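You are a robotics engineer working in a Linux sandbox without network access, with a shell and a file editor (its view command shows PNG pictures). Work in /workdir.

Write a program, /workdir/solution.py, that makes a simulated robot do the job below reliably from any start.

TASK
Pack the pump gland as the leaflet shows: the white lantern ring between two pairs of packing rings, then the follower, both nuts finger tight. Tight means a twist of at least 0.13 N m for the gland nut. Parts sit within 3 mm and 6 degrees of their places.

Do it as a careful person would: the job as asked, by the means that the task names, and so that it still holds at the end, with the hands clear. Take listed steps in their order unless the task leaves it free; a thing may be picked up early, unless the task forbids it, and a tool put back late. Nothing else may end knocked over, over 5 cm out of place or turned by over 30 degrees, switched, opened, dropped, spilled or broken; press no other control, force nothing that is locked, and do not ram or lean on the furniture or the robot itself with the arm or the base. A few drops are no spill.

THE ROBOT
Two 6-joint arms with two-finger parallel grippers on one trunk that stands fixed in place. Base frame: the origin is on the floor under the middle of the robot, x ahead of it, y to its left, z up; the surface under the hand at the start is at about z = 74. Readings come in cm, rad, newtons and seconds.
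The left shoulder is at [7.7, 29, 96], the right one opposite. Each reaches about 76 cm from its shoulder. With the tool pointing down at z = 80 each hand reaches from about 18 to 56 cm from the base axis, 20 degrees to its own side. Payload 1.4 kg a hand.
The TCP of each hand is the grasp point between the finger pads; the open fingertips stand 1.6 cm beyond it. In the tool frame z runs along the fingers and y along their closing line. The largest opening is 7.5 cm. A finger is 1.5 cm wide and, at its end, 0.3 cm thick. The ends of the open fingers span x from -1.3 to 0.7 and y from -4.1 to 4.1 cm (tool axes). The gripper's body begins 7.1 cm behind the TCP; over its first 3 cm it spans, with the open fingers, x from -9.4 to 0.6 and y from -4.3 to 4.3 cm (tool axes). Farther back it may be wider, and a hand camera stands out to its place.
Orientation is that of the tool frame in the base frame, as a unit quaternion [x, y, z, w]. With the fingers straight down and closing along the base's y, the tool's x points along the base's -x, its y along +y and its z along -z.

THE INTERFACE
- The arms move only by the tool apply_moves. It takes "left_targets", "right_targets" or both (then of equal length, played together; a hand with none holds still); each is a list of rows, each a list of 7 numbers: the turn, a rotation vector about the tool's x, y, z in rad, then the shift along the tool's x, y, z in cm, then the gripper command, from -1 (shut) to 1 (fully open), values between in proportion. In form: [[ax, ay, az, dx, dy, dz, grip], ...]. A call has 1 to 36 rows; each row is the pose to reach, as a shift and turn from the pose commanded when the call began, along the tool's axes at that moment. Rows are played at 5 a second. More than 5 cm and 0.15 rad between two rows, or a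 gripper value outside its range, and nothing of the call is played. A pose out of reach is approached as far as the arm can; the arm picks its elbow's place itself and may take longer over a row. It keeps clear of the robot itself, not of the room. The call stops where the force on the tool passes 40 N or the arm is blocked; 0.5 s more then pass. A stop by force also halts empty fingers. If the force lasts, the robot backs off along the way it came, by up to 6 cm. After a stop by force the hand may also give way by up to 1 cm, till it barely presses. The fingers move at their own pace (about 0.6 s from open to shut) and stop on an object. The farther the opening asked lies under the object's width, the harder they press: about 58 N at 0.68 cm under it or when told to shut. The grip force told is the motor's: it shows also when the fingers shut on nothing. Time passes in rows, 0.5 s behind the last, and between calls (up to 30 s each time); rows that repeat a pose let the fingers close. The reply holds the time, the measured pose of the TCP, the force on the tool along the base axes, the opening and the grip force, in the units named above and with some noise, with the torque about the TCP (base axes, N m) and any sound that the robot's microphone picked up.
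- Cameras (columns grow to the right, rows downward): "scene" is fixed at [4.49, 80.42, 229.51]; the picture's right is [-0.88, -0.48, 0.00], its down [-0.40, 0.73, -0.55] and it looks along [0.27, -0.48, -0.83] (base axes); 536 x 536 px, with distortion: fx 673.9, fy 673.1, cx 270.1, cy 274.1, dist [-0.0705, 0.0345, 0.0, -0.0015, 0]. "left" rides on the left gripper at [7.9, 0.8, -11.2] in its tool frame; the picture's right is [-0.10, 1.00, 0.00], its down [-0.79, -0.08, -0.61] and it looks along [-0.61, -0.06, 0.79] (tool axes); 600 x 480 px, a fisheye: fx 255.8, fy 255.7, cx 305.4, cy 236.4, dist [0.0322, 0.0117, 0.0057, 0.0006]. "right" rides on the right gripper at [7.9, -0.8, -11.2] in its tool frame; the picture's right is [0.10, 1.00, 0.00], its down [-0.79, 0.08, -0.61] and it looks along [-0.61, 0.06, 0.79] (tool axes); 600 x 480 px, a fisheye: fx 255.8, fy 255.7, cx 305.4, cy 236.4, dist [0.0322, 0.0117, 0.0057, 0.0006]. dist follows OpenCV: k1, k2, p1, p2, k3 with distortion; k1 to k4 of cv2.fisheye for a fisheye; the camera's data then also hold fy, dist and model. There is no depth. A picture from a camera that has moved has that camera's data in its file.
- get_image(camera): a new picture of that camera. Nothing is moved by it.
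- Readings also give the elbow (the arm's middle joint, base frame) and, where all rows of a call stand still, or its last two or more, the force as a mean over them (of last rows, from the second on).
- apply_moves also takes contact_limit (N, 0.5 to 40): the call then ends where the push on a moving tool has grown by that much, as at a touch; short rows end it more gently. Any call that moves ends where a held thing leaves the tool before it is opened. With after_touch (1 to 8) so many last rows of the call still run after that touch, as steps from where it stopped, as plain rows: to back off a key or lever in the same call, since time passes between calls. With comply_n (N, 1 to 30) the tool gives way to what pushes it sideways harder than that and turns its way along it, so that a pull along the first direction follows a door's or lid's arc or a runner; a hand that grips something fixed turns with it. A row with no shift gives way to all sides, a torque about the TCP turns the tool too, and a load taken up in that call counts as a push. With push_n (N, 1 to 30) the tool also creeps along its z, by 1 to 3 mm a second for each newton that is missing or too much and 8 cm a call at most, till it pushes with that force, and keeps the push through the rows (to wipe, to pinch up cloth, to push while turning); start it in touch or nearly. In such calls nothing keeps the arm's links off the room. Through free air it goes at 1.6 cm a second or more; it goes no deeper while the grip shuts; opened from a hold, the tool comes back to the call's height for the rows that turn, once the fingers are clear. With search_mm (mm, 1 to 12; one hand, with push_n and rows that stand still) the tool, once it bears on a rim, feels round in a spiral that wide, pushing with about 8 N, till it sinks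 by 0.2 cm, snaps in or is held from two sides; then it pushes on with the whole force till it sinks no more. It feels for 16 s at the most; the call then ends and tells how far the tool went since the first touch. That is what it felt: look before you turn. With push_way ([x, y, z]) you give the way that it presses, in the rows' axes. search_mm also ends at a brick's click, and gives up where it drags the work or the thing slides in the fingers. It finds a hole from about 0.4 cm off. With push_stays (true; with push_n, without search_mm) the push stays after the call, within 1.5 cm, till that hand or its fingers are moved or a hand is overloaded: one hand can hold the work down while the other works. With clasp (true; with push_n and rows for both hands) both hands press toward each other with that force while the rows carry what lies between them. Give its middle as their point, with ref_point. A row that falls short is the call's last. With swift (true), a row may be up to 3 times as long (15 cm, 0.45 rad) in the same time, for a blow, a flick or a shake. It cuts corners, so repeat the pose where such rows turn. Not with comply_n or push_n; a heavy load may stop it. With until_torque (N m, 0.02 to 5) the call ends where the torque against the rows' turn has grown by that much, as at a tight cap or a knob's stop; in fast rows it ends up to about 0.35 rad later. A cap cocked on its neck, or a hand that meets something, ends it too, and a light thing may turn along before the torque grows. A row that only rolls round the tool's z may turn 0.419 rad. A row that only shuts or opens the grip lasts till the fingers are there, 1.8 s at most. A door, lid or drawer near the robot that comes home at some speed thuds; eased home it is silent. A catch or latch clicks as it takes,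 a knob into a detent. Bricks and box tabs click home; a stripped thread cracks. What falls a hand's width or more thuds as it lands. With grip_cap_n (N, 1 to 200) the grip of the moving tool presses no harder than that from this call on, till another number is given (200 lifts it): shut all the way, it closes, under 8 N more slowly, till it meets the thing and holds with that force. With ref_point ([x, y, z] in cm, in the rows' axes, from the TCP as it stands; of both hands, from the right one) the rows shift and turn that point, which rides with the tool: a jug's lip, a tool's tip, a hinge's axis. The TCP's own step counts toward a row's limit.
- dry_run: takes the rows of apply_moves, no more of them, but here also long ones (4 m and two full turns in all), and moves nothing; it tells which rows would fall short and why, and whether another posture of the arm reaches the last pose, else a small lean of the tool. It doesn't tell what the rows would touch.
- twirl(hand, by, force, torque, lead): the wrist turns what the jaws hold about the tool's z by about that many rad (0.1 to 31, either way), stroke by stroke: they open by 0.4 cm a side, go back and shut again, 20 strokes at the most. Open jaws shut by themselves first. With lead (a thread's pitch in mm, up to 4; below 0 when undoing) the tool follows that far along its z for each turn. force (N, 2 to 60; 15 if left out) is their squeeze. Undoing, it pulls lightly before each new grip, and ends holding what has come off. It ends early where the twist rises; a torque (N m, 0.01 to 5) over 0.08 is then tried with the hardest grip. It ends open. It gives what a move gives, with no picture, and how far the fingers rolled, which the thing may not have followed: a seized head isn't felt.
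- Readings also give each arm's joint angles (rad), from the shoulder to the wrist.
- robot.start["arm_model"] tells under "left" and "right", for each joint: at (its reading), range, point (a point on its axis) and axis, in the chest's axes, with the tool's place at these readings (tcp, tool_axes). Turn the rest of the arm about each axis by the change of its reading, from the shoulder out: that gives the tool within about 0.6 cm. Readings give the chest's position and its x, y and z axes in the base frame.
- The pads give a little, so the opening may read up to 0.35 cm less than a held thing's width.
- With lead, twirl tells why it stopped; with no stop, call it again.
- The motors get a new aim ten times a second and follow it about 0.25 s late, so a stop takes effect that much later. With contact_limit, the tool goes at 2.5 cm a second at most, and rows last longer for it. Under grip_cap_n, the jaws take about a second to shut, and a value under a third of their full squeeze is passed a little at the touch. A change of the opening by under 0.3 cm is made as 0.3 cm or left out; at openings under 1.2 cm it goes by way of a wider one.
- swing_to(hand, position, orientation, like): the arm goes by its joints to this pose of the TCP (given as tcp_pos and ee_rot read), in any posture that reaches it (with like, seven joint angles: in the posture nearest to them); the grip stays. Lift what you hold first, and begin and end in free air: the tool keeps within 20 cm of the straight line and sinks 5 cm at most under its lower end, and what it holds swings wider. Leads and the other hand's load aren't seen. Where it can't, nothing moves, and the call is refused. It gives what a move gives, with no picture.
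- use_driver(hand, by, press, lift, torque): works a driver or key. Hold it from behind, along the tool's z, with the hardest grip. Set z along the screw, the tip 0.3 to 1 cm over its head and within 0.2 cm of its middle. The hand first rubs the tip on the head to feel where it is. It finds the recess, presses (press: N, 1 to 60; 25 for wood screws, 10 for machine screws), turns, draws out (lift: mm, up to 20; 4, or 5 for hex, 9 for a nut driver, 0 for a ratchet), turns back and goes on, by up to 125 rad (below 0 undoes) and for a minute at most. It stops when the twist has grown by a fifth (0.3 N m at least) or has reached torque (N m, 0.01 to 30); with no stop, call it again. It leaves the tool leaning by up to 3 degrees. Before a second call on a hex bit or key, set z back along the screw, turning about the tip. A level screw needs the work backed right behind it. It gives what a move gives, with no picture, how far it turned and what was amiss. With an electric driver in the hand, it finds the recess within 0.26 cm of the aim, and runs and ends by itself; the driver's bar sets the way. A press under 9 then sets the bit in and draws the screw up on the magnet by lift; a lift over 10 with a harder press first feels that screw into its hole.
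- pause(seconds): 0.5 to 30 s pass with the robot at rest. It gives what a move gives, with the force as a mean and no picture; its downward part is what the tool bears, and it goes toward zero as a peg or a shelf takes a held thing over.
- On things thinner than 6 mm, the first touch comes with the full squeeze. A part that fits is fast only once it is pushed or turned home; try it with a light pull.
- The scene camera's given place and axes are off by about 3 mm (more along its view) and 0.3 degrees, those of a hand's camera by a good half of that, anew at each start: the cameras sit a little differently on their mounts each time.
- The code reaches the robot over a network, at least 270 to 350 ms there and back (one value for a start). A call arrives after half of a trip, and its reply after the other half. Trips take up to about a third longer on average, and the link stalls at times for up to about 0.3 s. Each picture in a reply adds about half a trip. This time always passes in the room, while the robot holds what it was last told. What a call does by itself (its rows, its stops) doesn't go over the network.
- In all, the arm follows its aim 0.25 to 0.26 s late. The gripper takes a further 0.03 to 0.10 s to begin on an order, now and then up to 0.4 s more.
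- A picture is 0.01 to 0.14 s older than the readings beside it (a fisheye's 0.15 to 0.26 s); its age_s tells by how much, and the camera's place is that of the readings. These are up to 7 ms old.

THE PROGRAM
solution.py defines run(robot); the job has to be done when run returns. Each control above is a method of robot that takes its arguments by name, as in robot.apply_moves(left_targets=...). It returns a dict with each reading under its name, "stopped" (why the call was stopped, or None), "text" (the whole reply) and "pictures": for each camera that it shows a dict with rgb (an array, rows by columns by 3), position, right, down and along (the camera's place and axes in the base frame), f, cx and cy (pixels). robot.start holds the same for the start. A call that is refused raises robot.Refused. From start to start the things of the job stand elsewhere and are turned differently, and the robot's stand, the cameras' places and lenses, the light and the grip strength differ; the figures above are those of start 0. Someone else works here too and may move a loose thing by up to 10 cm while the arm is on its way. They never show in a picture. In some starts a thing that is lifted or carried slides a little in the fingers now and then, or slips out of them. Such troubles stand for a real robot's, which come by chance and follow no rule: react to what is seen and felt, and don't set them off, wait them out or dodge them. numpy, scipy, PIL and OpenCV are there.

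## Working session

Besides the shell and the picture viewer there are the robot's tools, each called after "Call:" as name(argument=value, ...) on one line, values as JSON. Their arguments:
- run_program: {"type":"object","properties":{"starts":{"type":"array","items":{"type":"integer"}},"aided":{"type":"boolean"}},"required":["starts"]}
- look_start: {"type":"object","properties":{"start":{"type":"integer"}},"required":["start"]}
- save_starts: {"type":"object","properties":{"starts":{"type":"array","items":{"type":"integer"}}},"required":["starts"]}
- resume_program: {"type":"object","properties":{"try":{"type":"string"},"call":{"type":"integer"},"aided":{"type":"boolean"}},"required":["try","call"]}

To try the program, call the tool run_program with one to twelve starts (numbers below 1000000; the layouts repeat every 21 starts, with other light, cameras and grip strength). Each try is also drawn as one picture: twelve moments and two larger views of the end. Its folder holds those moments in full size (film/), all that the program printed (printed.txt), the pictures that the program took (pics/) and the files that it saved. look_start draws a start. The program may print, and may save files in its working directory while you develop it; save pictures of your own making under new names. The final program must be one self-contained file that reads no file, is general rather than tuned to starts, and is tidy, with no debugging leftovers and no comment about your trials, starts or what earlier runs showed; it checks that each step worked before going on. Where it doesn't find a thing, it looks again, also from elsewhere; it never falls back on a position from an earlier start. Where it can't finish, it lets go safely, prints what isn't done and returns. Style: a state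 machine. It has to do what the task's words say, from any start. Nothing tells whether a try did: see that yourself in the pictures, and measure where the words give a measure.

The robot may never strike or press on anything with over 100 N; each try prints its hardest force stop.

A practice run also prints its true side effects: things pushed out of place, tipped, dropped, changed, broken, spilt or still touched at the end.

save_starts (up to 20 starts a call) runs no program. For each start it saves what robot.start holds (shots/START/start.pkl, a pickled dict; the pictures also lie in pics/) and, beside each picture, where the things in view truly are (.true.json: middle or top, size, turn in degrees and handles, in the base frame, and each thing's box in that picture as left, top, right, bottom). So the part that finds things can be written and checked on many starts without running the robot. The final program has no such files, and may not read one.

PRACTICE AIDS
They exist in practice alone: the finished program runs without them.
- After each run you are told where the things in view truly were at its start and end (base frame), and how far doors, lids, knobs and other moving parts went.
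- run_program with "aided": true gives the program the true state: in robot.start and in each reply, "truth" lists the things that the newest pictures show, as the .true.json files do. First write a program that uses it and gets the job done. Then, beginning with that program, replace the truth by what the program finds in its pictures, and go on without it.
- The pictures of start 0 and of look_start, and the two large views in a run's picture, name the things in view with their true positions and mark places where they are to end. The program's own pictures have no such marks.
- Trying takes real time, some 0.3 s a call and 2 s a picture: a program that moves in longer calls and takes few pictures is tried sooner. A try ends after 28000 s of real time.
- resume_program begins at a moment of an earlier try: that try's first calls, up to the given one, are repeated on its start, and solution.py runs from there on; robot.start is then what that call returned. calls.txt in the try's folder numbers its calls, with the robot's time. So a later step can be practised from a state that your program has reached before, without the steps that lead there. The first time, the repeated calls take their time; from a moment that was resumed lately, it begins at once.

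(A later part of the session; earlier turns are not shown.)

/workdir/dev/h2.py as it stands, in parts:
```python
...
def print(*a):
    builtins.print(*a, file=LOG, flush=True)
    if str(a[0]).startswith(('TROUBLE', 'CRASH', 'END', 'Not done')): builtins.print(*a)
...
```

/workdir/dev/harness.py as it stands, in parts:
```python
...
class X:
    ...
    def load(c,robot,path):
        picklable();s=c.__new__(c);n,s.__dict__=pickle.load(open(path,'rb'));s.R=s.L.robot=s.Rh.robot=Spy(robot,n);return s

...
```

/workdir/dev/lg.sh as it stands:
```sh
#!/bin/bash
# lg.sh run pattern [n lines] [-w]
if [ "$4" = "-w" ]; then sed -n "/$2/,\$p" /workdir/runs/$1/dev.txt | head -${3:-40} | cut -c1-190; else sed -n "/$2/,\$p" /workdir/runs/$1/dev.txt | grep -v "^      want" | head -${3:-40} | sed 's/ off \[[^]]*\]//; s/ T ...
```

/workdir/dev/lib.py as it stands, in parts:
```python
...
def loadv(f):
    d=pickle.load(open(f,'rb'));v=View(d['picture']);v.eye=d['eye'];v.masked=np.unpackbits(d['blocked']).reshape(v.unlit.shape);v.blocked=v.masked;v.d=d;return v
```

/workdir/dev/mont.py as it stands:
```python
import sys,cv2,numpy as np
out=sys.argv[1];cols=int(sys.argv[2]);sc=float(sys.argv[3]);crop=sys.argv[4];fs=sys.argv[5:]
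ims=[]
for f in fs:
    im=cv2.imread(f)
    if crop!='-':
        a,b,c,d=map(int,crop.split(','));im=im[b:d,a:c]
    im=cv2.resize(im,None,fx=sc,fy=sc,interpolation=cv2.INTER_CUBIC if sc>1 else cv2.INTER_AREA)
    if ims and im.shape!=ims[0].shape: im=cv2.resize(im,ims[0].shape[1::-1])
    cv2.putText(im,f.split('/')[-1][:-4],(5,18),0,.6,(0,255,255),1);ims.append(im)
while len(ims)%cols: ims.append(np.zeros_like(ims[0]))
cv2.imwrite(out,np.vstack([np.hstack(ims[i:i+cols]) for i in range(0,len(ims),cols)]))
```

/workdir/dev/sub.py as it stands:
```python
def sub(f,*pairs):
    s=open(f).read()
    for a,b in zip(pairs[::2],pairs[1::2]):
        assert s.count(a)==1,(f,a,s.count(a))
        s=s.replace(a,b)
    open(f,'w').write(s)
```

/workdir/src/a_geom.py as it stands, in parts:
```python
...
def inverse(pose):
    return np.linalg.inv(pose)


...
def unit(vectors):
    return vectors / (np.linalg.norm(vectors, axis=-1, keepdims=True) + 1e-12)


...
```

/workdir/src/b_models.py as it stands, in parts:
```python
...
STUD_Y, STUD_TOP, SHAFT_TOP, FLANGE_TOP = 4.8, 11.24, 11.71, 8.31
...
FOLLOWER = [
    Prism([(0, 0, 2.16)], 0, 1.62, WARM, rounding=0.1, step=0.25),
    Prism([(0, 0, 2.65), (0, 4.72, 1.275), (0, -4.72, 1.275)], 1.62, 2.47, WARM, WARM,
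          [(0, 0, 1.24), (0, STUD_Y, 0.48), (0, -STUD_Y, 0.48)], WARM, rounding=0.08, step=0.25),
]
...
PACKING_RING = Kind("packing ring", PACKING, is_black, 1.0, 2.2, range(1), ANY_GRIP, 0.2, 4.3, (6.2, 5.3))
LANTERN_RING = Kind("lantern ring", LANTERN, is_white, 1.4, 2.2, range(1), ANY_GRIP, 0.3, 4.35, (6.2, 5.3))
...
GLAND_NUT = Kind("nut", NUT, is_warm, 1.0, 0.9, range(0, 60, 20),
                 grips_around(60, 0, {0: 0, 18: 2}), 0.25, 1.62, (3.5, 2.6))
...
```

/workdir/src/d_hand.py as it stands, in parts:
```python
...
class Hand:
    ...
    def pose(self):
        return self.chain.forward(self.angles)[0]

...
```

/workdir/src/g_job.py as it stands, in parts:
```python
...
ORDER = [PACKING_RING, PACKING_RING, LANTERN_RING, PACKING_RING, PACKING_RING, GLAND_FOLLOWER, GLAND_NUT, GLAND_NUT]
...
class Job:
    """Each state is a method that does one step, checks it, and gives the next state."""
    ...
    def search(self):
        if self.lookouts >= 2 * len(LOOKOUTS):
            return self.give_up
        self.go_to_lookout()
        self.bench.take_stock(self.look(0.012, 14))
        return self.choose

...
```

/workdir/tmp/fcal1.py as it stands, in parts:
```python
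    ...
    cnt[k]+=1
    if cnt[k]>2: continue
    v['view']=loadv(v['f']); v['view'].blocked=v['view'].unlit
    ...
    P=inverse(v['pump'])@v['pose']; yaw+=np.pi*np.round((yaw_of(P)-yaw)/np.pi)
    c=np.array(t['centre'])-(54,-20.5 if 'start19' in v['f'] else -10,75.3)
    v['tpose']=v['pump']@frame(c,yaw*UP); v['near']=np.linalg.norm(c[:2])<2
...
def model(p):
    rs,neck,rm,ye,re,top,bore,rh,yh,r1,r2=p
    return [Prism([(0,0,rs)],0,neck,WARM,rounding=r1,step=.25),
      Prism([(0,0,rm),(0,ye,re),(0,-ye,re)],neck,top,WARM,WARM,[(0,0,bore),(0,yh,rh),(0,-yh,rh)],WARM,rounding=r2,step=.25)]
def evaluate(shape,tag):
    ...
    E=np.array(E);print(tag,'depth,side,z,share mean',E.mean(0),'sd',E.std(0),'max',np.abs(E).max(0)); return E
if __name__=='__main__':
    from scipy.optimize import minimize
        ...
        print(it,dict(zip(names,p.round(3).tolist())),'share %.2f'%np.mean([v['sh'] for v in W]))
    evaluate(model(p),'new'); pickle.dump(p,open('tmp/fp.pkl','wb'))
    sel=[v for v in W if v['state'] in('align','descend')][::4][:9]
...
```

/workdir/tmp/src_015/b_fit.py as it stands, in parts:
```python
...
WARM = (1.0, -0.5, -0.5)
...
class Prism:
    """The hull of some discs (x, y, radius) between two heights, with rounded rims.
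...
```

View /workdir/tmp/m.jpg

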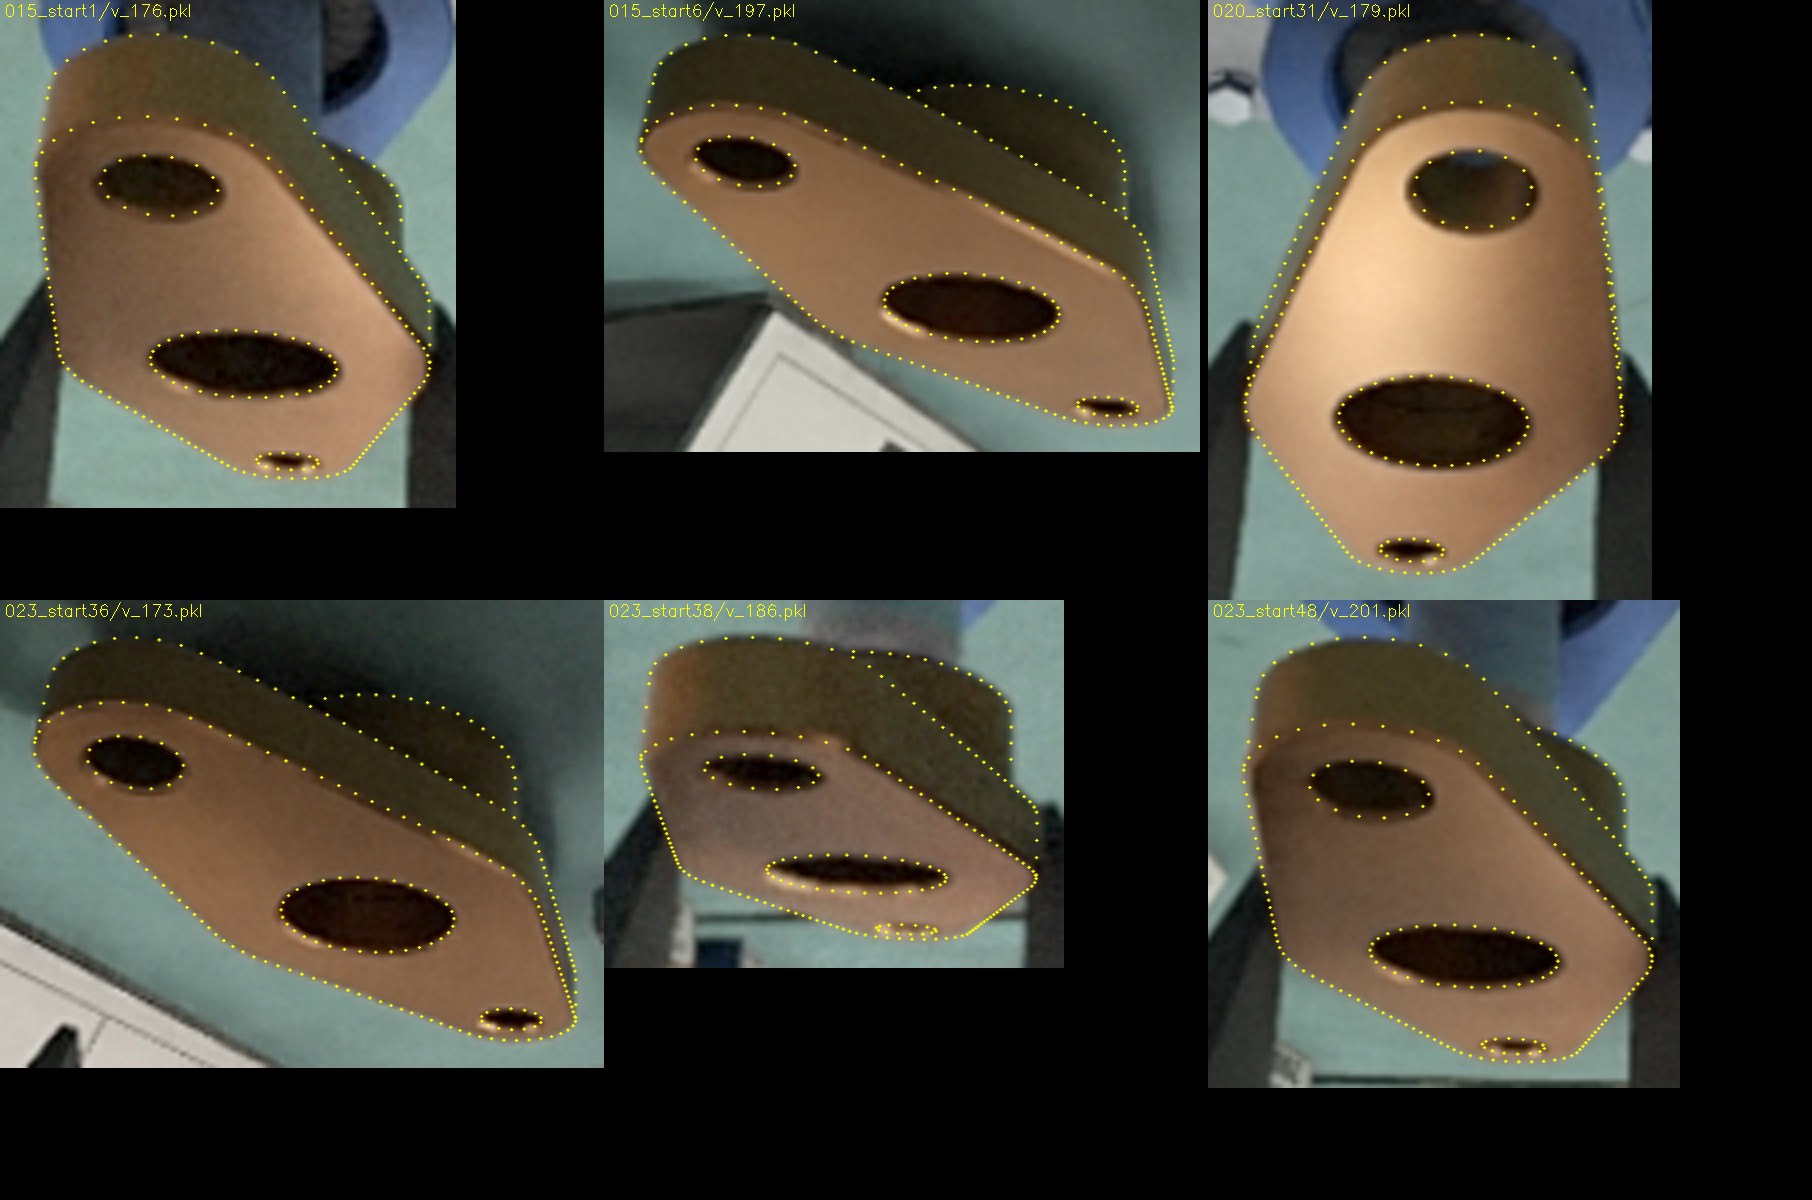

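```bash
cd /workdir && cat > tmp/fcal2.py <<'E'
src=open('tmp/fcal1.py').read().split("if __name__")[0].replace('cnt[k]>2','cnt[k]>4')
exec(src)
p=pickle.load(open('tmp/fp.pkl','rb'))
Eo=evaluate(FOLLOWER,'old');E=evaluate(model(p),'new')
N=[v for v in W if v['near']]
last=None
for v,e,eo in zip(N,E,Eo):
    r=v['f'].split('/')[1]
    if r!=last: print('\n'+r,end=' ');last=r
    print('%s%s:%+.2f(%.2f,p%.2f)'%(v['f'][-7:-4],v['state'][:1]+v['state'][7:9],e[0],e[3],v['pshare']),end=' ')
E
python tmp/fcal2.py
```

```text
75
old depth,side,z,share mean [ 0.21 -0.01  0.    0.67] sd [0.18 0.07 0.07 0.07] max [0.54 0.19 0.16 0.86]
new depth,side,z,share mean [ 0.02 -0.02  0.    0.77] sd [0.18 0.05 0.03 0.07] max [0.51 0.16 0.13 0.89]

015_start1 176a:-0.03(0.81,p0.77) 180a:-0.11(0.81,p0.76) 184a:-0.04(0.81,p0.78) 188a:-0.01(0.81,p0.78) 198tsh:-0.01(0.89,p0.72) 200tst:-0.08(0.86,p0.74) 202tst:-0.10(0.86,p0.68) 204sll:-0.08(0.83,p0.71) 
015_start19 162a:+0.46(0.74,p0.86) 164a:+0.49(0.71,p0.86) 168a:+0.50(0.74,p0.85) 172a:+0.46(0.75,p0.86) 186tsh:+0.48(0.78,p0.85) 188tst:+0.51(0.83,p0.79) 190tst:+0.46(0.89,p0.71) 192sll:+0.51(0.89,p0.74) 
020_start24 186a:-0.03(0.71,p0.75) 188a:-0.02(0.73,p0.82) 192a:-0.01(0.73,p0.78) 196a:-0.10(0.73,p0.78) 382tsh:+0.05(0.81,p0.75) 384tst:-0.10(0.83,p0.72) 386tst:-0.10(0.80,p0.71) 388sll:-0.04(0.83,p0.68) 
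020_start31 179a:-0.07(0.80,p0.62) 183a:-0.02(0.84,p0.75) 187a:-0.04(0.84,p0.75) 189tsh:+0.02(0.83,p0.73) 192a:-0.01(0.83,p0.79) 218tsh:-0.04(0.85,p0.78) 246tsh:-0.01(0.85,p0.72) 278tsh:+0.01(0.89,p0.71) 280tst:-0.11(0.88,p0.77) 282tst:-0.07(0.89,p0.69) 284sll:-0.11(0.86,p0.73) 
023_start26 223a:-0.03(0.71,p0.69) 227a:-0.05(0.71,p0.67) 229a:-0.07(0.69,p0.74) 231tsh:+0.02(0.71,p0.64) 234a:-0.05(0.71,p0.75) 244tsh:+0.04(0.69,p0.67) 253tsh:+0.02(0.71,p0.71) 
023_start36 184a:-0.13(0.67,p0.78) 188a:-0.03(0.70,p0.80) 192a:-0.06(0.69,p0.80) 196a:-0.01(0.66,p0.78) 203tst:-0.06(0.69,p0.70) 205tst:+0.03(0.75,p0.66) 207sll:+0.05(0.79,p0.62) 
023_start38 182a:-0.24(0.69,p0.63) 186a:-0.04(0.66,p0.68) 190tst:-0.03(0.71,p0.61) 192tst:-0.16(0.82,p0.60) 194sll:-0.08(0.81,p0.62) 
023_start48 199a:-0.06(0.78,p0.82) 201a:-0.02(0.77,p0.80) 204a:-0.04(0.74,p0.73) 206tsh:-0.05(0.77,p0.72) 208tst:-0.09(0.79,p0.69) 210tst:-0.04(0.78,p0.68) 212sll:-0.06(0.81,p0.65) 
023_start54 282a:+0.00(0.67,p0.67) 286a:-0.03(0.66,p0.73) 290a:-0.10(0.65,p0.73) 294a:-0.08(0.65,p0.73) 296tsh:-0.04(0.62,p0.69) 298tst:+0.06(0.62,p0.64) 300tst:+0.03(0.75,p0.62) 
```

```bash
cd /workdir && sed -i 's/-20.5 if/-20 if/; s/cnt\[k\]>2: cont/cnt[k]>3: cont/' tmp/fcal1.py && sed -i 's/-20.5 if/-20 if/' tmp/p3.py && python tmp/fcal1.py | tail -3
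cat > tmp/rcal.py <<'E'
exec(open('dev/lib.py').read())
import collections,re
def collect(kind,pat=('runs/02[03]_*','runs/015_*'),states=('align','thread_shaft','start_nut'),most=2):
    W=[];cnt=collections.Counter()
    for f in sorted(sum((glob.glob(p+'/v_*.pkl') for p in pat),[])):
        d=pickle.load(open(f,'rb'));n=d['extra']['done']
        if n>7 or ORDER[n] is not kind or d['state'] not in states: continue
        F=[x for x in d['fits'] if x[0] and 'PUMP' not in x[0]]; P=[x for x in d['fits'] if 'PUMP' in x[0]]
        if not F or P[0][2]<.6: continue
        pump=np.array((54,-20 if 'start19' in f else -10,74)); foot=(inverse(P[0][1])@F[-1][1])
        T=[t for t in d['truth'] if kind.name in t['name'] and np.linalg.norm(np.array(t['centre'])-pump-foot[:3,3])<1.3]
        if not T or T[0]['tilt']>6: continue
        k=(f.split('/')[1],d['state'],n);cnt[k]+=1
        if cnt[k]>most: continue
        view=loadv(f)
        if kind is not PACKING_RING: view.blocked=view.unlit
        tp=foot.copy(); tp[:3,3]=np.array(T[0]['centre'])-pump-foot[:3,2]*kind.height/2
        way=inverse(P[0][1])[:3,:3]@F[-1][1][:3,3]
        W.append(dict(f=f,view=view,pump=P[0][1],tpose=P[0][1]@tp,fit=F[-1][1],share=F[-1][2],way=unit(way*(1,1,0)),elev=np.degrees(np.arcsin(-unit(way)[2])),hand=d['extra']['hand'],run=f.split('/')[1],state=d['state']))
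    return W
def err(v,pose):
    e=(inverse(v['pump'])@pose)[:3,3]-(inverse(v['pump'])@v['tpose'])[:3,3]
    return e@v['way'],np.cross(v['way'],e)[2],e[2]
if __name__=='__main__':
  for kind in (PACKING_RING,LANTERN_RING,GLAND_NUT):
    W=collect(kind); print(kind.name,len(W))
    G=collections.defaultdict(list)
    for v in W: G[v['run'][4:],int(round(v['elev']/7))*7].append(err(v,v['fit']))
    for el in sorted({k[1] for k in G}):
        print('  elev',el,' '.join('%s:%+.2f/%d'%(k[0][5:],np.mean(G[k],0)[0],len(G[k])) for k in G if k[1]==el),'| all',np.mean(sum((G[k] for k in G if k[1]==el),[]),0),np.std(sum((G[k] for k in G if k[1]==el),[]),0))
E
python tmp/rcal.py
```

```text
4 {'rs': 2.172, 'neck': 1.628, 'rm': 2.554, 'ye': 4.791, 're': 1.195, 'top': 2.54, 'bore': 1.278, 'rh': 0.559, 'yh': 4.795, 'rnd1': 0.15, 'rnd2': 0.01} share 0.77
5 {'rs': 2.172, 'neck': 1.629, 'rm': 2.554, 'ye': 4.794, 're': 1.195, 'top': 2.54, 'bore': 1.277, 'rh': 0.557, 'yh': 4.799, 'rnd1': 0.15, 'rnd2': 0.011} share 0.78
new depth,side,z,share mean [0.   0.   0.   0.77] sd [0.06 0.05 0.04 0.08] max [0.22 0.13 0.13 0.9 ]
packing ring 162
  elev 7 26:+0.03/2 34:+0.01/1 | all [ 0.02 -0.04 -0.06] [0.01 0.01 0.02]
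  elev 14 19:+0.07/3 3:-0.04/3 6:-0.09/1 24:-0.06/3 33:-0.02/1 26:-0.08/3 34:-0.05/6 36:-0.06/6 38:+0.00/6 48:+0.08/6 54:-0.04/10 | all [-0.02 -0.   -0.05] [0.07 0.03 0.04]
  elev 21 1:-0.06/9 3:-0.05/6 6:-0.05/11 24:-0.03/6 27:-0.02/12 31:+0.03/12 33:+0.01/5 26:-0.07/2 36:-0.06/3 | all [-0.03 -0.   -0.02] [0.05 0.03 0.03]
  elev 28 1:-0.02/3 19:+0.03/9 3:-0.16/2 24:-0.09/3 26:+0.06/6 34:-0.07/3 36:-0.04/3 38:+0.04/6 48:+0.01/6 | all [-0.    0.   -0.02] [0.06 0.03 0.05]
  elev 35 3:-0.01/1 54:-0.00/3 | all [-0.    0.02 -0.01] [0.05 0.02 0.04]
lantern ring 43
  elev 14 26:+0.07/3 34:+0.09/3 36:-0.05/3 38:+0.06/3 48:+0.02/3 54:-0.13/3 | all [ 0.01 -0.   -0.02] [0.1  0.03 0.06]
  elev 21 1:-0.02/3 3:-0.05/3 6:-0.14/4 24:+0.02/3 27:-0.08/3 31:-0.00/3 33:+0.16/3 | all [-0.02 -0.02  0.01] [0.1  0.02 0.05]
  elev 28 19:+0.04/3 | all [ 0.04  0.01 -0.01] [0.07 0.02 0.03]
nut 47
  elev 14 24:+0.01/2 36:-0.19/2 38:-0.10/3 48:+0.06/1 54:-0.05/3 | all [-0.07  0.02 -0.03] [0.11 0.03 0.03]
  elev 21 24:-0.03/5 31:-0.01/3 36:-0.10/5 38:+0.05/3 48:-0.00/6 54:+0.00/3 | all [-0.02  0.02 -0.03] [0.1  0.03 0.04]
  elev 28 24:-0.07/1 31:-0.05/5 36:+0.13/1 38:+0.21/1 48:+0.21/1 54:+0.17/2 | all [ 0.06  0.01 -0.02] [0.12 0.04 0.05]
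```

```bash
cd /workdir && python - <<'E'
exec(open('dev/sub.py').read())
sub('src/b_models.py','''    Prism([(0, 0, 2.16)], 0, 1.62, WARM, rounding=0.1, step=0.25),
    Prism([(0, 0, 2.65), (0, 4.72, 1.275), (0, -4.72, 1.275)], 1.62, 2.47, WARM, WARM,
          [(0, 0, 1.24), (0, STUD_Y, 0.48), (0, -STUD_Y, 0.48)], WARM, rounding=0.08, step=0.25),''',
'''    Prism([(0, 0, 2.172)], 0, 1.63, WARM, rounding=0.15, step=0.25),
    Prism([(0, 0, 2.555), (0, STUD_Y, 1.195), (0, -STUD_Y, 1.195)], 1.63, 2.54, WARM, WARM,
          [(0, 0, 1.277), (0, STUD_Y, 0.557), (0, -STUD_Y, 0.557)], WARM, rounding=0.01, step=0.25),''')
E
cat > dev/window.py <<'E'
import re,glob,sys,numpy as np
R=[]
for f in sorted(sum((glob.glob('/workdir/runs/%s/dev.txt'%p) for p in sys.argv[1:]),[])):
    L=open(f).read().split('\n');seat=None
    for i,l in enumerate(L):
        if l.startswith('== descend'): seat=np.radians(float(l.split()[-1]));hand=re.search(r't \d+ (\w)',l).group(1)
        m=re.match(r'== (thread_shaft|start_nut) done (\d) call (\d+)',l)
        if m and seat is not None:
            a=next((x for x in L[i::-1] if x.startswith('      part')),'');g=re.search(r'part \S+ \[(.*?)\].*TRUE \[(.*?)\]',a)
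            end=next(x for x in L[i+1:] if x.startswith(('==','TROUBLE')))
            if not g: continue
            n=int(m.group(2));t=np.array(eval(g.group(2)))-(54,(-20 if 'start19' in f else -10)+{6:4.8,7:-4.8}.get(n,0),74+{2:.7,5:1.3}.get(n,.5)+(11.24 if n>5 else 11.71))
            b=np.array([46.3,19 if hand=='r' else -39]);b=b/np.linalg.norm(b)
            o=t[:2]-b*t[2]*0.2
            w=np.array([np.cos(seat),np.sin(seat)])
            R.append(('nut' if n>5 else 'fol' if n==5 else 'ring',o@w,w[0]*o[1]-w[1]*o[0],end.startswith('TR')))
for k in('ring','fol','nut'):
    print(k,' '.join('%+.2f%s%s'%(r[1],'/%+.2f'%r[2] if abs(r[2])>.1 else '','!'*r[3]) for r in sorted(r for r in R if r[0]==k)))
E
python dev/window.py '01[345]_*' '02[03]_*'
```

```text
ring -0.29 -0.29 -0.27 -0.25 -0.25/-0.13! -0.22 -0.22! -0.20 -0.20 -0.18 -0.18 -0.17 -0.15/+0.10 -0.14/-0.12 -0.14 -0.13 -0.13 -0.13 -0.13 -0.13/+0.14! -0.12 -0.10 -0.10 -0.10 -0.10 -0.10 -0.10 -0.09 -0.09/+0.14 -0.08/+0.14 -0.08 -0.07 -0.07 -0.06 -0.06 -0.06 -0.06 -0.06 -0.04 -0.04 -0.04 -0.04 -0.04 -0.04 -0.04 -0.03 -0.03! -0.02 -0.02 -0.02 -0.02 -0.02 -0.01 -0.00 -0.00 -0.00 -0.00 +0.00 +0.00 +0.00 +0.00 +0.01 +0.01 +0.02 +0.02 +0.02 +0.02 +0.02 +0.02 +0.03 +0.04 +0.04 +0.04 +0.04 +0.04 +0.04 +0.06/+0.13 +0.06 +0.06 +0.06 +0.07 +0.10 +0.10 +0.10! +0.11! +0.11 +0.11/+0.15 +0.12 +0.12 +0.12 +0.12 +0.14! +0.14! +0.14! +0.16 +0.16! +0.17!
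fol -0.54! -0.45! -0.44! -0.42/-0.15! -0.35! -0.34! -0.23 -0.22 -0.16 -0.13 -0.11 -0.04 -0.01 +0.06 +0.06
nut -0.23 -0.17 -0.15 -0.13 -0.12/+0.14 -0.11/-0.14 -0.04 -0.01 -0.01/-0.12 +0.04 +0.07 +0.09 +0.11/-0.13 +0.17 +0.25! +0.25/+0.12! +0.29!
```

```bash
cd /workdir && cat > dev/st.py <<'E'
import sys,pickle,types
exec(open('/workdir/dev/lib.py').read())
KINDS={k.name:k for k in ORDER}
def kind_named(n): return KINDS[n]
m=sys.modules['devsol']=types.ModuleType('devsol');m.__dict__.update(globals())
def state(f):
    job=Job.__new__(Job);n,name,job.__dict__=pickle.load(open(f,'rb'));return job
E
python - <<'E'
exec(open('/workdir/dev/st.py').read())
f=sorted(glob.glob('runs/023_start34/s_*search.pkl'))
for g in (f[0],f[-1]): print(g,[(p.kind.name[:4],p.pose[:2,3].round(1).tolist()) for p in state(g).bench.parts])
E
dev/lg.sh 023_start38 "== start_nut done 6" 150 | grep -E "part|TROUBLE|== (reach|choose|align)" | cut -c1-130; dev/lg.sh 023_start38 "== grip_nut done 8" 100 | grep -E "part|TROUBLE|== (reach|choose|align|tight)" | cut -c1-130
```

```text
runs/023_start34/s_143_search.pkl [('foll', [60.5, -37.6]), ('pack', [67.0, -4.5]), ('nut', [49.1, -23.3]), ('nut', [44.7, -39.0])]
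runs/023_start34/s_191_search.pkl [('pack', [67.0, -4.2]), ('foll', [60.4, -36.8]), ('nut', [49.0, -23.1]), ('nut', [44.5, -38.7])]
      part 0.68/99 [-0.04  4.7  11.07] tilt [1.7 1.6] yaw 84.7 inhand [0.79 0.02 2.05] TRUE [54.0, -5.2, 85.6] -35.0 0
      part 0.59/119 [-0.41  4.73 11.07] tilt [1.6 0.8] yaw -34.4 inhand [0.89 0.01 1.89] TRUE [54.0, -5.2, 85.6] -154.0 0
      part 0.61/119 [-0.64  4.75 11.17] tilt [2.5 1.7] yaw -33.0 inhand [ 0.99 -0.04  1.74] TRUE [54.0, -5.2, 85.6] -154.0 0
      part 0.60/113 [ 0.    4.79 11.05] tilt [-0.5  0.3] yaw -27.7 inhand [1.1  0.21 2.27] TRUE [54.0, -5.2, 85.6] -148.0 0
      part 0.62/101 [ 0.    4.8  10.94] tilt [0.  0.1] yaw -27.6 inhand [ 0.93 -0.15  2.03] TRUE [54.0, -5.2, 85.5] 93.0 0
      part 0.58/97 [ 0.03  4.81 10.86] tilt [0.3 0.7] yaw -35.1 inhand [ 0.86 -0.07  2.03] TRUE [54.0, -5.2, 85.5] -26.0 0
      part 0.64/94 [ 0.01  4.8  10.8 ] tilt [-0.   0.1] yaw -27.4 inhand [ 0.81 -0.05  1.87] TRUE [54.0, -5.2, 85.4] -147.0 0
      part 0.50/106 [ 0.05  4.79 11.2 ] tilt [-0.1  0.3] yaw -35.2 inhand [ 0.31 -0.12  1.67] TRUE [54.0, -5.2, 85.4] 95.0 0
      part 0.67/90 [ 0.    4.8  10.69] tilt [-0.  0.] yaw -28.2 inhand [ 0.76 -0.1   1.85] TRUE [54.0, -5.2, 85.3] -27.0 0
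      part 0.68/88 [ 0.    4.8  10.62] tilt [-0.  0.] yaw -28.5 inhand [0.84 0.09 1.85] TRUE [54.0, -5.2, 85.3] -149.0 0
      part 0.38/94 [ 0.04  4.8  10.87] tilt [-0.1  0.2] yaw -32.7 inhand [0.67 0.13 1.85] TRUE [54.0, -5.2, 85.2] 96.0 0
      part 0.61/88 [-0.02  4.79 10.59] tilt [-0.   0.1] yaw -28.0 inhand [0.88 0.04 1.86] TRUE [54.0, -5.2, 85.2] -29.0 0
      part 0.51/90 [-0.05  4.86 10.57] tilt [0.1 0.4] yaw -1.4 inhand [0.81 0.04 1.97] TRUE [54.0, -5.2, 85.1] -148.0 0
TROUBLE grip_nut 6 270 the nut isn't where it should be
== reach_nut done 6 call 271 t 546
      part 0.79/67 [-0.03  4.8  10.47] tilt [-0.  0.] yaw -27.8 inhand [0.75 0.01 1.74] TRUE [54.0, -5.2, 85.1] -148.0 0
      part 0.62/79 [-0.    4.8  10.42] tilt [0. 0.] yaw -29.0 inhand [ 0.97 -0.15  2.15] TRUE [54.0, -5.2, 85.1] 92.0 0
== choose done 7 call 281 t 570
      part 0.98/120 [-16.31 -14.84   0.02] tilt [-0.2 -0.2] yaw -2.3 inhand [ 2.42 -0.55  4.55] TRUE [37.6, -25.0, 74.5] -63.0 0
      part 0.84/120 [-16.2  -14.61  -0.07] tilt [-0.1  0. ] yaw -1.8 inhand [ 0.73 -0.15  2.25] TRUE [37.6, -25.0, 74.5] -63.0 0
      part 0.78/120 [-16.17 -14.55  -0.15] tilt [0.1 0.1] yaw -3.3 inhand [ 0.54 -0.22  1.96] TRUE [37.6, -25.0, 74.5] -63.0 0
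      part 0.74/129 [-16.22 -14.64  -0.11] tilt [0.2 0.2] yaw -4.6 inhand [ 0.84 -0.    1.91] TRUE [37.6, -25.0, 74.5] -63.0 0
      part 0.78/129 [-16.32 -14.7   -0.06] tilt [ 0.5 -0. ] yaw -5.0 inhand [0.96 0.04 1.85] TRUE [37.6, -25.0, 74.5] -63.0 0
== align done 7 call 297 t 595
      part 0.79/129 [ 0.22 -4.61 14.  ] tilt [-0.4  2.9] yaw 13.1 inhand [1.03 0.03 1.82] TRUE [54.2, -14.8, 88.6] -45.0 1
      part 0.85/129 [ 0.03 -5.01 11.72] tilt [2.2 2.1] yaw 13.0 inhand [1.09 0.02 1.75] TRUE [54.1, -15.2, 86.3] -46.0 3
      part 0.85/129 [ 0.09 -5.01 11.63] tilt [1.8 0.9] yaw 13.3 inhand [1.13 0.02 1.68] TRUE [54.1, -15.1, 86.2] -46.0 4
      part 0.80/129 [-0.12 -4.86 11.69] tilt [2.2 0.5] yaw 13.8 inhand [1.16 0.01 1.62] TRUE [53.9, -14.9, 86.2] -46.0 4
      part 0.78/129 [ 0.23 -4.83 11.76] tilt [1.5 0.6] yaw 13.8 inhand [1.18 0.01 1.58] TRUE [54.3, -14.9, 86.3] -46.0 4
      part 0.71/119 [-0.01 -4.8  10.41] tilt [-0.  0.] yaw -46.0 inhand [-0.21 -0.52  1.23] TRUE [54.0, -14.8, 84.9] -44.0 0
      part 0.67/128 [ 0.   -4.8  10.45] tilt [0. 0.] yaw -46.4 inhand [ 0.97 -0.11  1.82] TRUE [54.0, -14.8, 84.9] -44.0 0
== tighten_nut done 8 call 393 t 860
      part 0.80/128 [-0.02 -4.8  10.39] tilt [0. 0.] yaw -44.5 inhand [0.67 0.16 2.07] TRUE [54.0, -14.8, 84.8] -162.0 0
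== tighten_nut done 8 call 416 t 904
== reach_nut done 8 call 424 t 918
      part 0.36/72 [-0.03  4.78 10.45] tilt [-0.2  0.3] yaw -22.9 inhand [0.87 0.1  1.84] TRUE [54.0, -5.2, 85.1] 92.0 0
TROUBLE grip_nut 8 430 the nut isn't where it should be
== reach_nut done 8 call 431 t 929
      part 0.52/86 [ 0.04  4.81 10.46] tilt [0.3 0.8] yaw 27.7 inhand [ 1.05 -0.17  1.99] TRUE [54.0, -5.2, 85.1] 92.0 0
TROUBLE grip_nut 8 437 the nut isn't where it should be
== reach_nut done 8 call 438 t 940
      part 0.53/96 [ 0.04  4.8  10.58] tilt [0.3 0.7] yaw 53.7 inhand [ 0.76 -0.1   2.14] TRUE [54.0, -5.2, 85.1] 92.0 0
      part 0.43/128 [-0.05  5.   11.34] tilt [0.7 0.9] yaw 89.6 inhand [0.23 0.35 1.51] TRUE [54.0, -5.2, 85.1] 87.0 0
TROUBLE grip_nut 8 446 the nut isn't where it should be
== reach_nut done 8 call 447 t 955
TROUBLE reach_nut 8 450 no nut is seen on the stud
== reach_nut done 8 call 451 t 961
TROUBLE reach_nut 8 454 no nut is seen on the stud
```

```bash
cd /workdir && ls runs/023_start38/o_2[4-7]* runs/023_start38/o_4[2-5]* | xargs -n1 basename | tr '\n' ' '; python dev/mont.py tmp/m.jpg 4 1.0 200,300,600,600 runs/023_start38/o_{226,247,261,270}_*.jpg runs/023_start38/o_{427,430,437,450}_*.jpg
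```

```text
o_242_grip_nut.jpg o_246_grip_nut.jpg o_250_grip_nut.jpg o_254_grip_nut.jpg o_258_grip_nut.jpg o_262_grip_nut.jpg o_266_grip_nut.jpg o_270_grip_nut.jpg o_274_reach_nut.jpg o_277_grip_nut.jpg o_427_reach_nut.jpg o_430_grip_nut.jpg o_434_reach_nut.jpg o_437_grip_nut.jpg o_441_reach_nut.jpg o_444_grip_nut.jpg o_446_grip_nut.jpg o_450_reach_nut.jpg o_454_reach_nut.jpg o_458_reach_nut.jpg [ WARN:0@0.010] global loadsave.cpp:275 findDecoder imread_('runs/023_start38/o_247_*.jpg'): can't open/read file: check file path/integrity
Traceback (most recent call last):
  File "/workdir/dev/mont.py", line 7, in <module>
    a,b,c,d=map(int,crop.split(','));im=im[b:d,a:c]
                                        ~~^^^^^^^^^
TypeError: 'NoneType' object is not subscriptable
```

```bash
cd /workdir && python dev/mont.py tmp/m.jpg 4 1.0 200,300,600,600 runs/023_start38/o_{226,250,262,270}_*.jpg runs/023_start38/o_{427,430,437,450}_*.jpg
```

```text
(no output)
```

View /workdir/tmp/m.jpg

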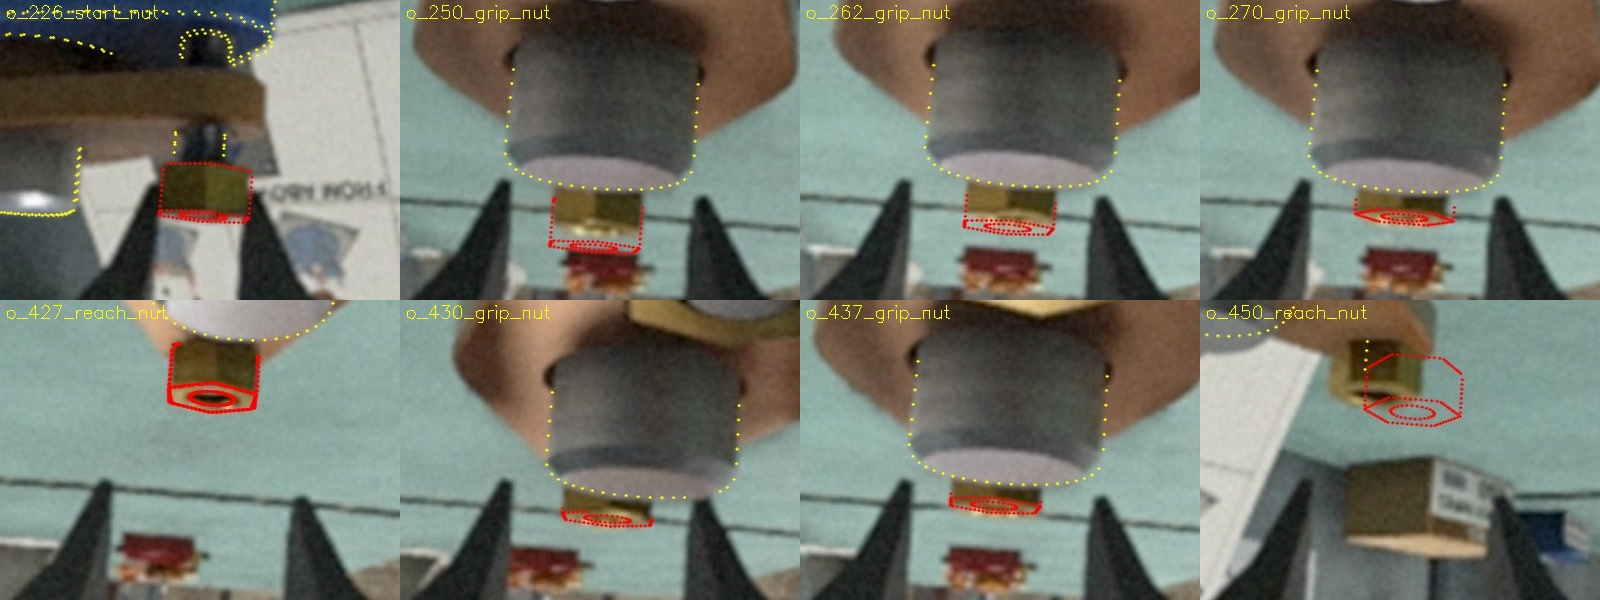

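```bash
cd /workdir && python - <<'E'
import re,glob
for f in sorted(glob.glob('runs/02[03]_*/dev.txt')+glob.glob('runs/015_*/dev.txt')):
    L=open(f).read().split('\n')
    for i,l in enumerate(L):
        if l.startswith('== start_nut'):
            j=next(k for k in range(i+1,len(L)) if L[k].startswith(('==','TROU')))
            c=[float(re.search(r'corner \[(.*)\]',x).group(1).split()[2]) for x in L[i:j] if x.startswith('   @')]
            p=[(float(re.search(r'part \S+ \[(.*?)\]',x).group(1).split()[2]),re.search(r'TRUE \[(.*?)\]',x).group(1).split()[2]) for x in L[i:j] if x.startswith('      part')]
            print(f[5:16],l.split()[3],c,p,'FAIL' if L[j].startswith('TR') else '')
E
dev/lg.sh 023_start54 "== drop_ring done 0" 22 | cut -c1-150; dev/lg.sh 023_start54 "== descend done 2" 30 | grep -v "^   #" | cut -c1-150
```

```text
015_start1/ 6 [11.33, 11.34, 11.51] [(10.99, '85.6'), (11.0, '85.6'), (11.15, '85.6')] 
015_start19 6 [11.1, 11.1, 11.28] [(10.94, '85.6'), (10.93, '85.6'), (11.1, '85.6')] 
020_start24 6 [11.4, 11.37, 11.39] [(11.1, '85.7'), (11.07, '85.6'), (11.09, '85.6')] 
020_start24 7 [11.4, 11.24, 11.25] [(11.09, '85.6'), (11.06, '85.6'), (11.07, '85.6')] 
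020_start31 6 [11.58, 11.37, 11.37] [(11.21, '85.8'), (11.05, '85.6'), (11.06, '85.6')] 
020_start31 7 [11.5, 11.39, 11.4] [(11.16, '85.6'), (11.06, '85.6'), (11.05, '85.6')] 
023_start36 6 [11.8, 11.86, 11.86] [(11.34, '85.9'), (11.42, '85.9'), (11.42, '85.9')] FAIL
023_start36 6 [11.79, 11.85, 11.84] [(11.32, '85.9'), (11.41, '85.9'), (11.4, '85.8')] FAIL
023_start36 6 [11.8, 11.86, 12.78] [(11.32, '85.9'), (11.41, '85.9'), (12.32, '86.8')] FAIL
023_start36 6 [11.45, 11.43, 11.44] [(11.04, '85.6'), (11.09, '85.6'), (11.1, '85.6')] 
023_start36 7 [11.45, 11.36, 11.38] [(11.13, '85.6'), (11.08, '85.6'), (11.1, '85.6')] 
023_start38 6 [11.39, 11.37, 11.44] [(11.07, '85.6'), (11.07, '85.6'), (11.17, '85.6')] 
023_start38 7 [11.38, 11.23, 11.24] [(11.16, '85.6'), (10.99, '85.6'), (11.0, '85.6')] 
023_start48 6 [11.22, 11.1, 11.12] [(11.06, '85.6'), (11.02, '85.6'), (11.0, '85.6')] 
023_start48 7 [11.42, 11.37, 11.41] [(11.18, '85.7'), (11.15, '85.7'), (11.18, '85.7')] 
023_start54 6 [11.35, 11.31, 11.31] [(11.06, '85.6'), (11.08, '85.6'), (11.1, '85.6')] 
023_start54 7 [11.43, 11.29, 11.29] [(11.13, '85.6'), (11.01, '85.6'), (11.02, '85.6')] 
== drop_ring done 0 call 43 t 90
   #44 t93 l rows 7 F [5.8, -4.7, 1.0] w 4.33 26.9  
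   @45 pump 0.62/260 jump [ 0.08 -0.03 -0.18] corner [-0.12  0.05  8.76]
   #46 t95 l rows 2 F [-1.0, -2.8, -0.7] w 5.81 0.0  left hand out of reach, approached as far as the arm can: row 1 (row 1: the arm can't take that p
   #47 t96 r rows 0 F [3.1, -0.4, 1.0] w 6.2 0.2  
== check_ring done 0 call 47 t 96
   @48 pump 0.60/305 jump [-0.15 -0.28  0.19] corner [-0.57 -0.54  8.8 ]
      MOUTH 0.37/30 [('p', 83.2)]
== tamp_ring done 0 call 48 t 96
   #49 t99 l rows 6 F [-4.6, 3.3, -2.4] w 5.81 0.0  
   #50 t101 l rows 2 F [-4.6, 3.3, -2.1] w 3.31 0.1  
   #51 t105 l rows 14 F [-0.7, -0.8, -4.2] w 3.31 0.3  
   #52 t107 l rows 2 F [-1.7, -1.1, 0.7] w 5.81 0.0  
== check_ring done 0 call 52 t 107
   @53 pump 0.72/301 jump [-0.25 -0.07 -0.03] corner [-0.75 -0.09  8.92]
      MOUTH 0.93/30 [('p', 76.9)]
== choose done 1 call 53 t 107
== approach done 1 call 53 t 107
   #54 t110 l rows 6 F [-0.4, -0.1, -3.1] w 5.81 0.1  
   #55 t113 l rows 12 F [7.0, -2.3, 1.0] w 6.2 0.1  
   @56 pump 0.90/315 jump [0.75 0.38 0.6 ] corner [-0.66 27.3  16.53]
== choose done 1 call 56 t 113
== descend done 2 call 150 t 284 left lantern ring cost 9.3 at [56.95  7.23 73.96] head -30 lean 49 open 6.2 seat -40
   @153 pump 0.48/274 jump [0. 0. 0.] corner [ 1.79 17.9   3.16]
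      part 0.70/119 [ 2.49 17.68 -0.27] tilt [-0.   0.1] yaw 1.9 inhand [2.85 0.13 4.4 ] TRUE [56.0, 7.8, 74.7] -57.0 0
   @155 pump 0.46/223 jump [0. 0. 0.] corner [ 2.66 17.58  0.74]
      part 0.85/119 [ 2.14 17.76 -0.05] tilt [-0.3  0.5] yaw 1.9 inhand [ 1.7  -0.08  1.69] TRUE [56.0, 7.8, 74.7] -57.0 0
   @159 pump 0.48/197 jump [0. 0. 0.] corner [ 1.61 17.97 -0.03]
      part 0.87/119 [ 2.02 17.71 -0.04] tilt [-0.2  0.6] yaw 1.8 inhand [ 0.42 -0.04  1.96] TRUE [56.0, 7.8, 74.7] -57.0 0
   @163 pump 0.43/182 jump [0. 0. 0.] corner [ 1.49 17.49  0.08]
      part 0.89/119 [ 2.02 17.86 -0.05] tilt [-0.1  0.6] yaw 1.7 inhand [0.65 0.59 1.9 ] TRUE [56.0, 7.8, 74.7] -57.0 0
   @165 pump 0.47/197 jump [0. 0. 0.] corner [ 1.81 18.04  0.15]
      part 0.87/119 [ 1.95 17.67 -0.02] tilt [0.  0.6] yaw 1.7 inhand [ 0.67 -0.26  1.93] TRUE [56.0, 7.8, 74.7] -57.0 0
TROUBLE descend 2 168 the fingers don't get round the lantern ring
== recover done 2 call 168 t 313
   @170 pump 0.90/302 jump [-0.07 -0.1   0.13] corner [ 1.8  17.64 15.66]
== choose done 2 call 170 t 316
== approach done 2 call 170 t 316
```

```bash
cd /workdir && dev/lg.sh 023_start38 "== reach_nut done 8 call 438" 32 | cut -c1-150; grep -h "^   @" runs/023*/dev.txt | awk '{split($3,a,"/"); k=(a[1]>0.55 && a[2]>40)?"ok":"no"; c=$0; sub(/.*corner \[/,"",c); split(c,p," "); r=sqrt(p[1]^2+p[2]^2); z=(r<7)?"atpump":"away"; n[z" "k]++} END{for(k in n) print k,n[k]}'
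```

```text
== reach_nut done 8 call 438 t 940
   #439 t942 r rows 6 F [-7.0, 0.2, -2.5] w 3.48 0.1  
   #440 t945 r rows 8 F [9.8, 1.9, 0.3] w 3.48 0.0  
   @441 pump 0.78/95 jump [0.16 0.02 0.04] corner [ 0.1   4.61 13.56]
   #442 t948 r rows 9 F [5.7, 2.8, 1.1] w 3.48 0.0  
== grip_nut done 8 call 442 t 948
   #443 t950 r rows 4 F [-1.8, -0.6, 2.1] w 3.48 0.1  
   @444 pump 0.44/120 jump [0. 0. 0.] corner [-0.02  4.39 10.94]
      part 0.53/96 [ 0.04  4.8  10.58] tilt [0.3 0.7] yaw 53.7 inhand [ 0.76 -0.1   2.14] TRUE [54.0, -5.2, 85.1] 92.0 0
   #445 t953 r rows 11 F [7.9, 1.2, -2.5] w 3.48 0.0  
   @446 pump 0.28/136 jump [0. 0. 0.] corner [ 0.07  4.57 10.89]
      part 0.43/128 [-0.05  5.   11.34] tilt [0.7 0.9] yaw 89.6 inhand [0.23 0.35 1.51] TRUE [54.0, -5.2, 85.1] 87.0 0
TROUBLE grip_nut 8 446 the nut isn't where it should be
== recover done 8 call 446 t 953
   #447 t955 r rows 1 F [7.5, 1.5, -1.4] w 3.48 0.1  
== reach_nut done 8 call 447 t 955
   #448 t957 r rows 6 F [-1.0, 0.0, -2.4] w 3.48 0.0  
   #449 t960 r rows 8 F [0.9, -0.9, 2.7] w 3.48 0.1  
   @450 pump 0.29/111 jump [0. 0. 0.] corner [-0.15  4.51 13.22]
TROUBLE reach_nut 8 450 no nut is seen on the stud
== recover done 8 call 450 t 960
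   #451 t961 r rows 1 F [0.4, -0.6, 2.6] w 3.48 0.0  
== reach_nut done 8 call 451 t 961
   #452 t963 r rows 6 F [-1.5, 0.1, -3.5] w 3.48 0.1  
   #453 t966 r rows 8 F [-1.6, -0.5, 2.4] w 3.48 0.1  
   @454 pump 0.33/103 jump [0. 0. 0.] corner [-0.12  4.64 13.81]
TROUBLE reach_nut 8 454 no nut is seen on the stud
== recover done 8 call 454 t 966
   #455 t968 r rows 1 F [-0.8, 0.4, 3.4] w 3.48 0.0  
== reach_nut done 8 call 455 t 968
   #456 t970 r rows 6 F [0.2, -0.3, -4.5] w 3.48 0.1  
   #457 t972 r rows 8 F [-0.7, 0.5, 2.9] w 3.48 0.1  
away ok 112
atpump no 9
away no 168
atpump ok 476
```

View /workdir/runs/023_start38/o_450_reach_nut.jpg

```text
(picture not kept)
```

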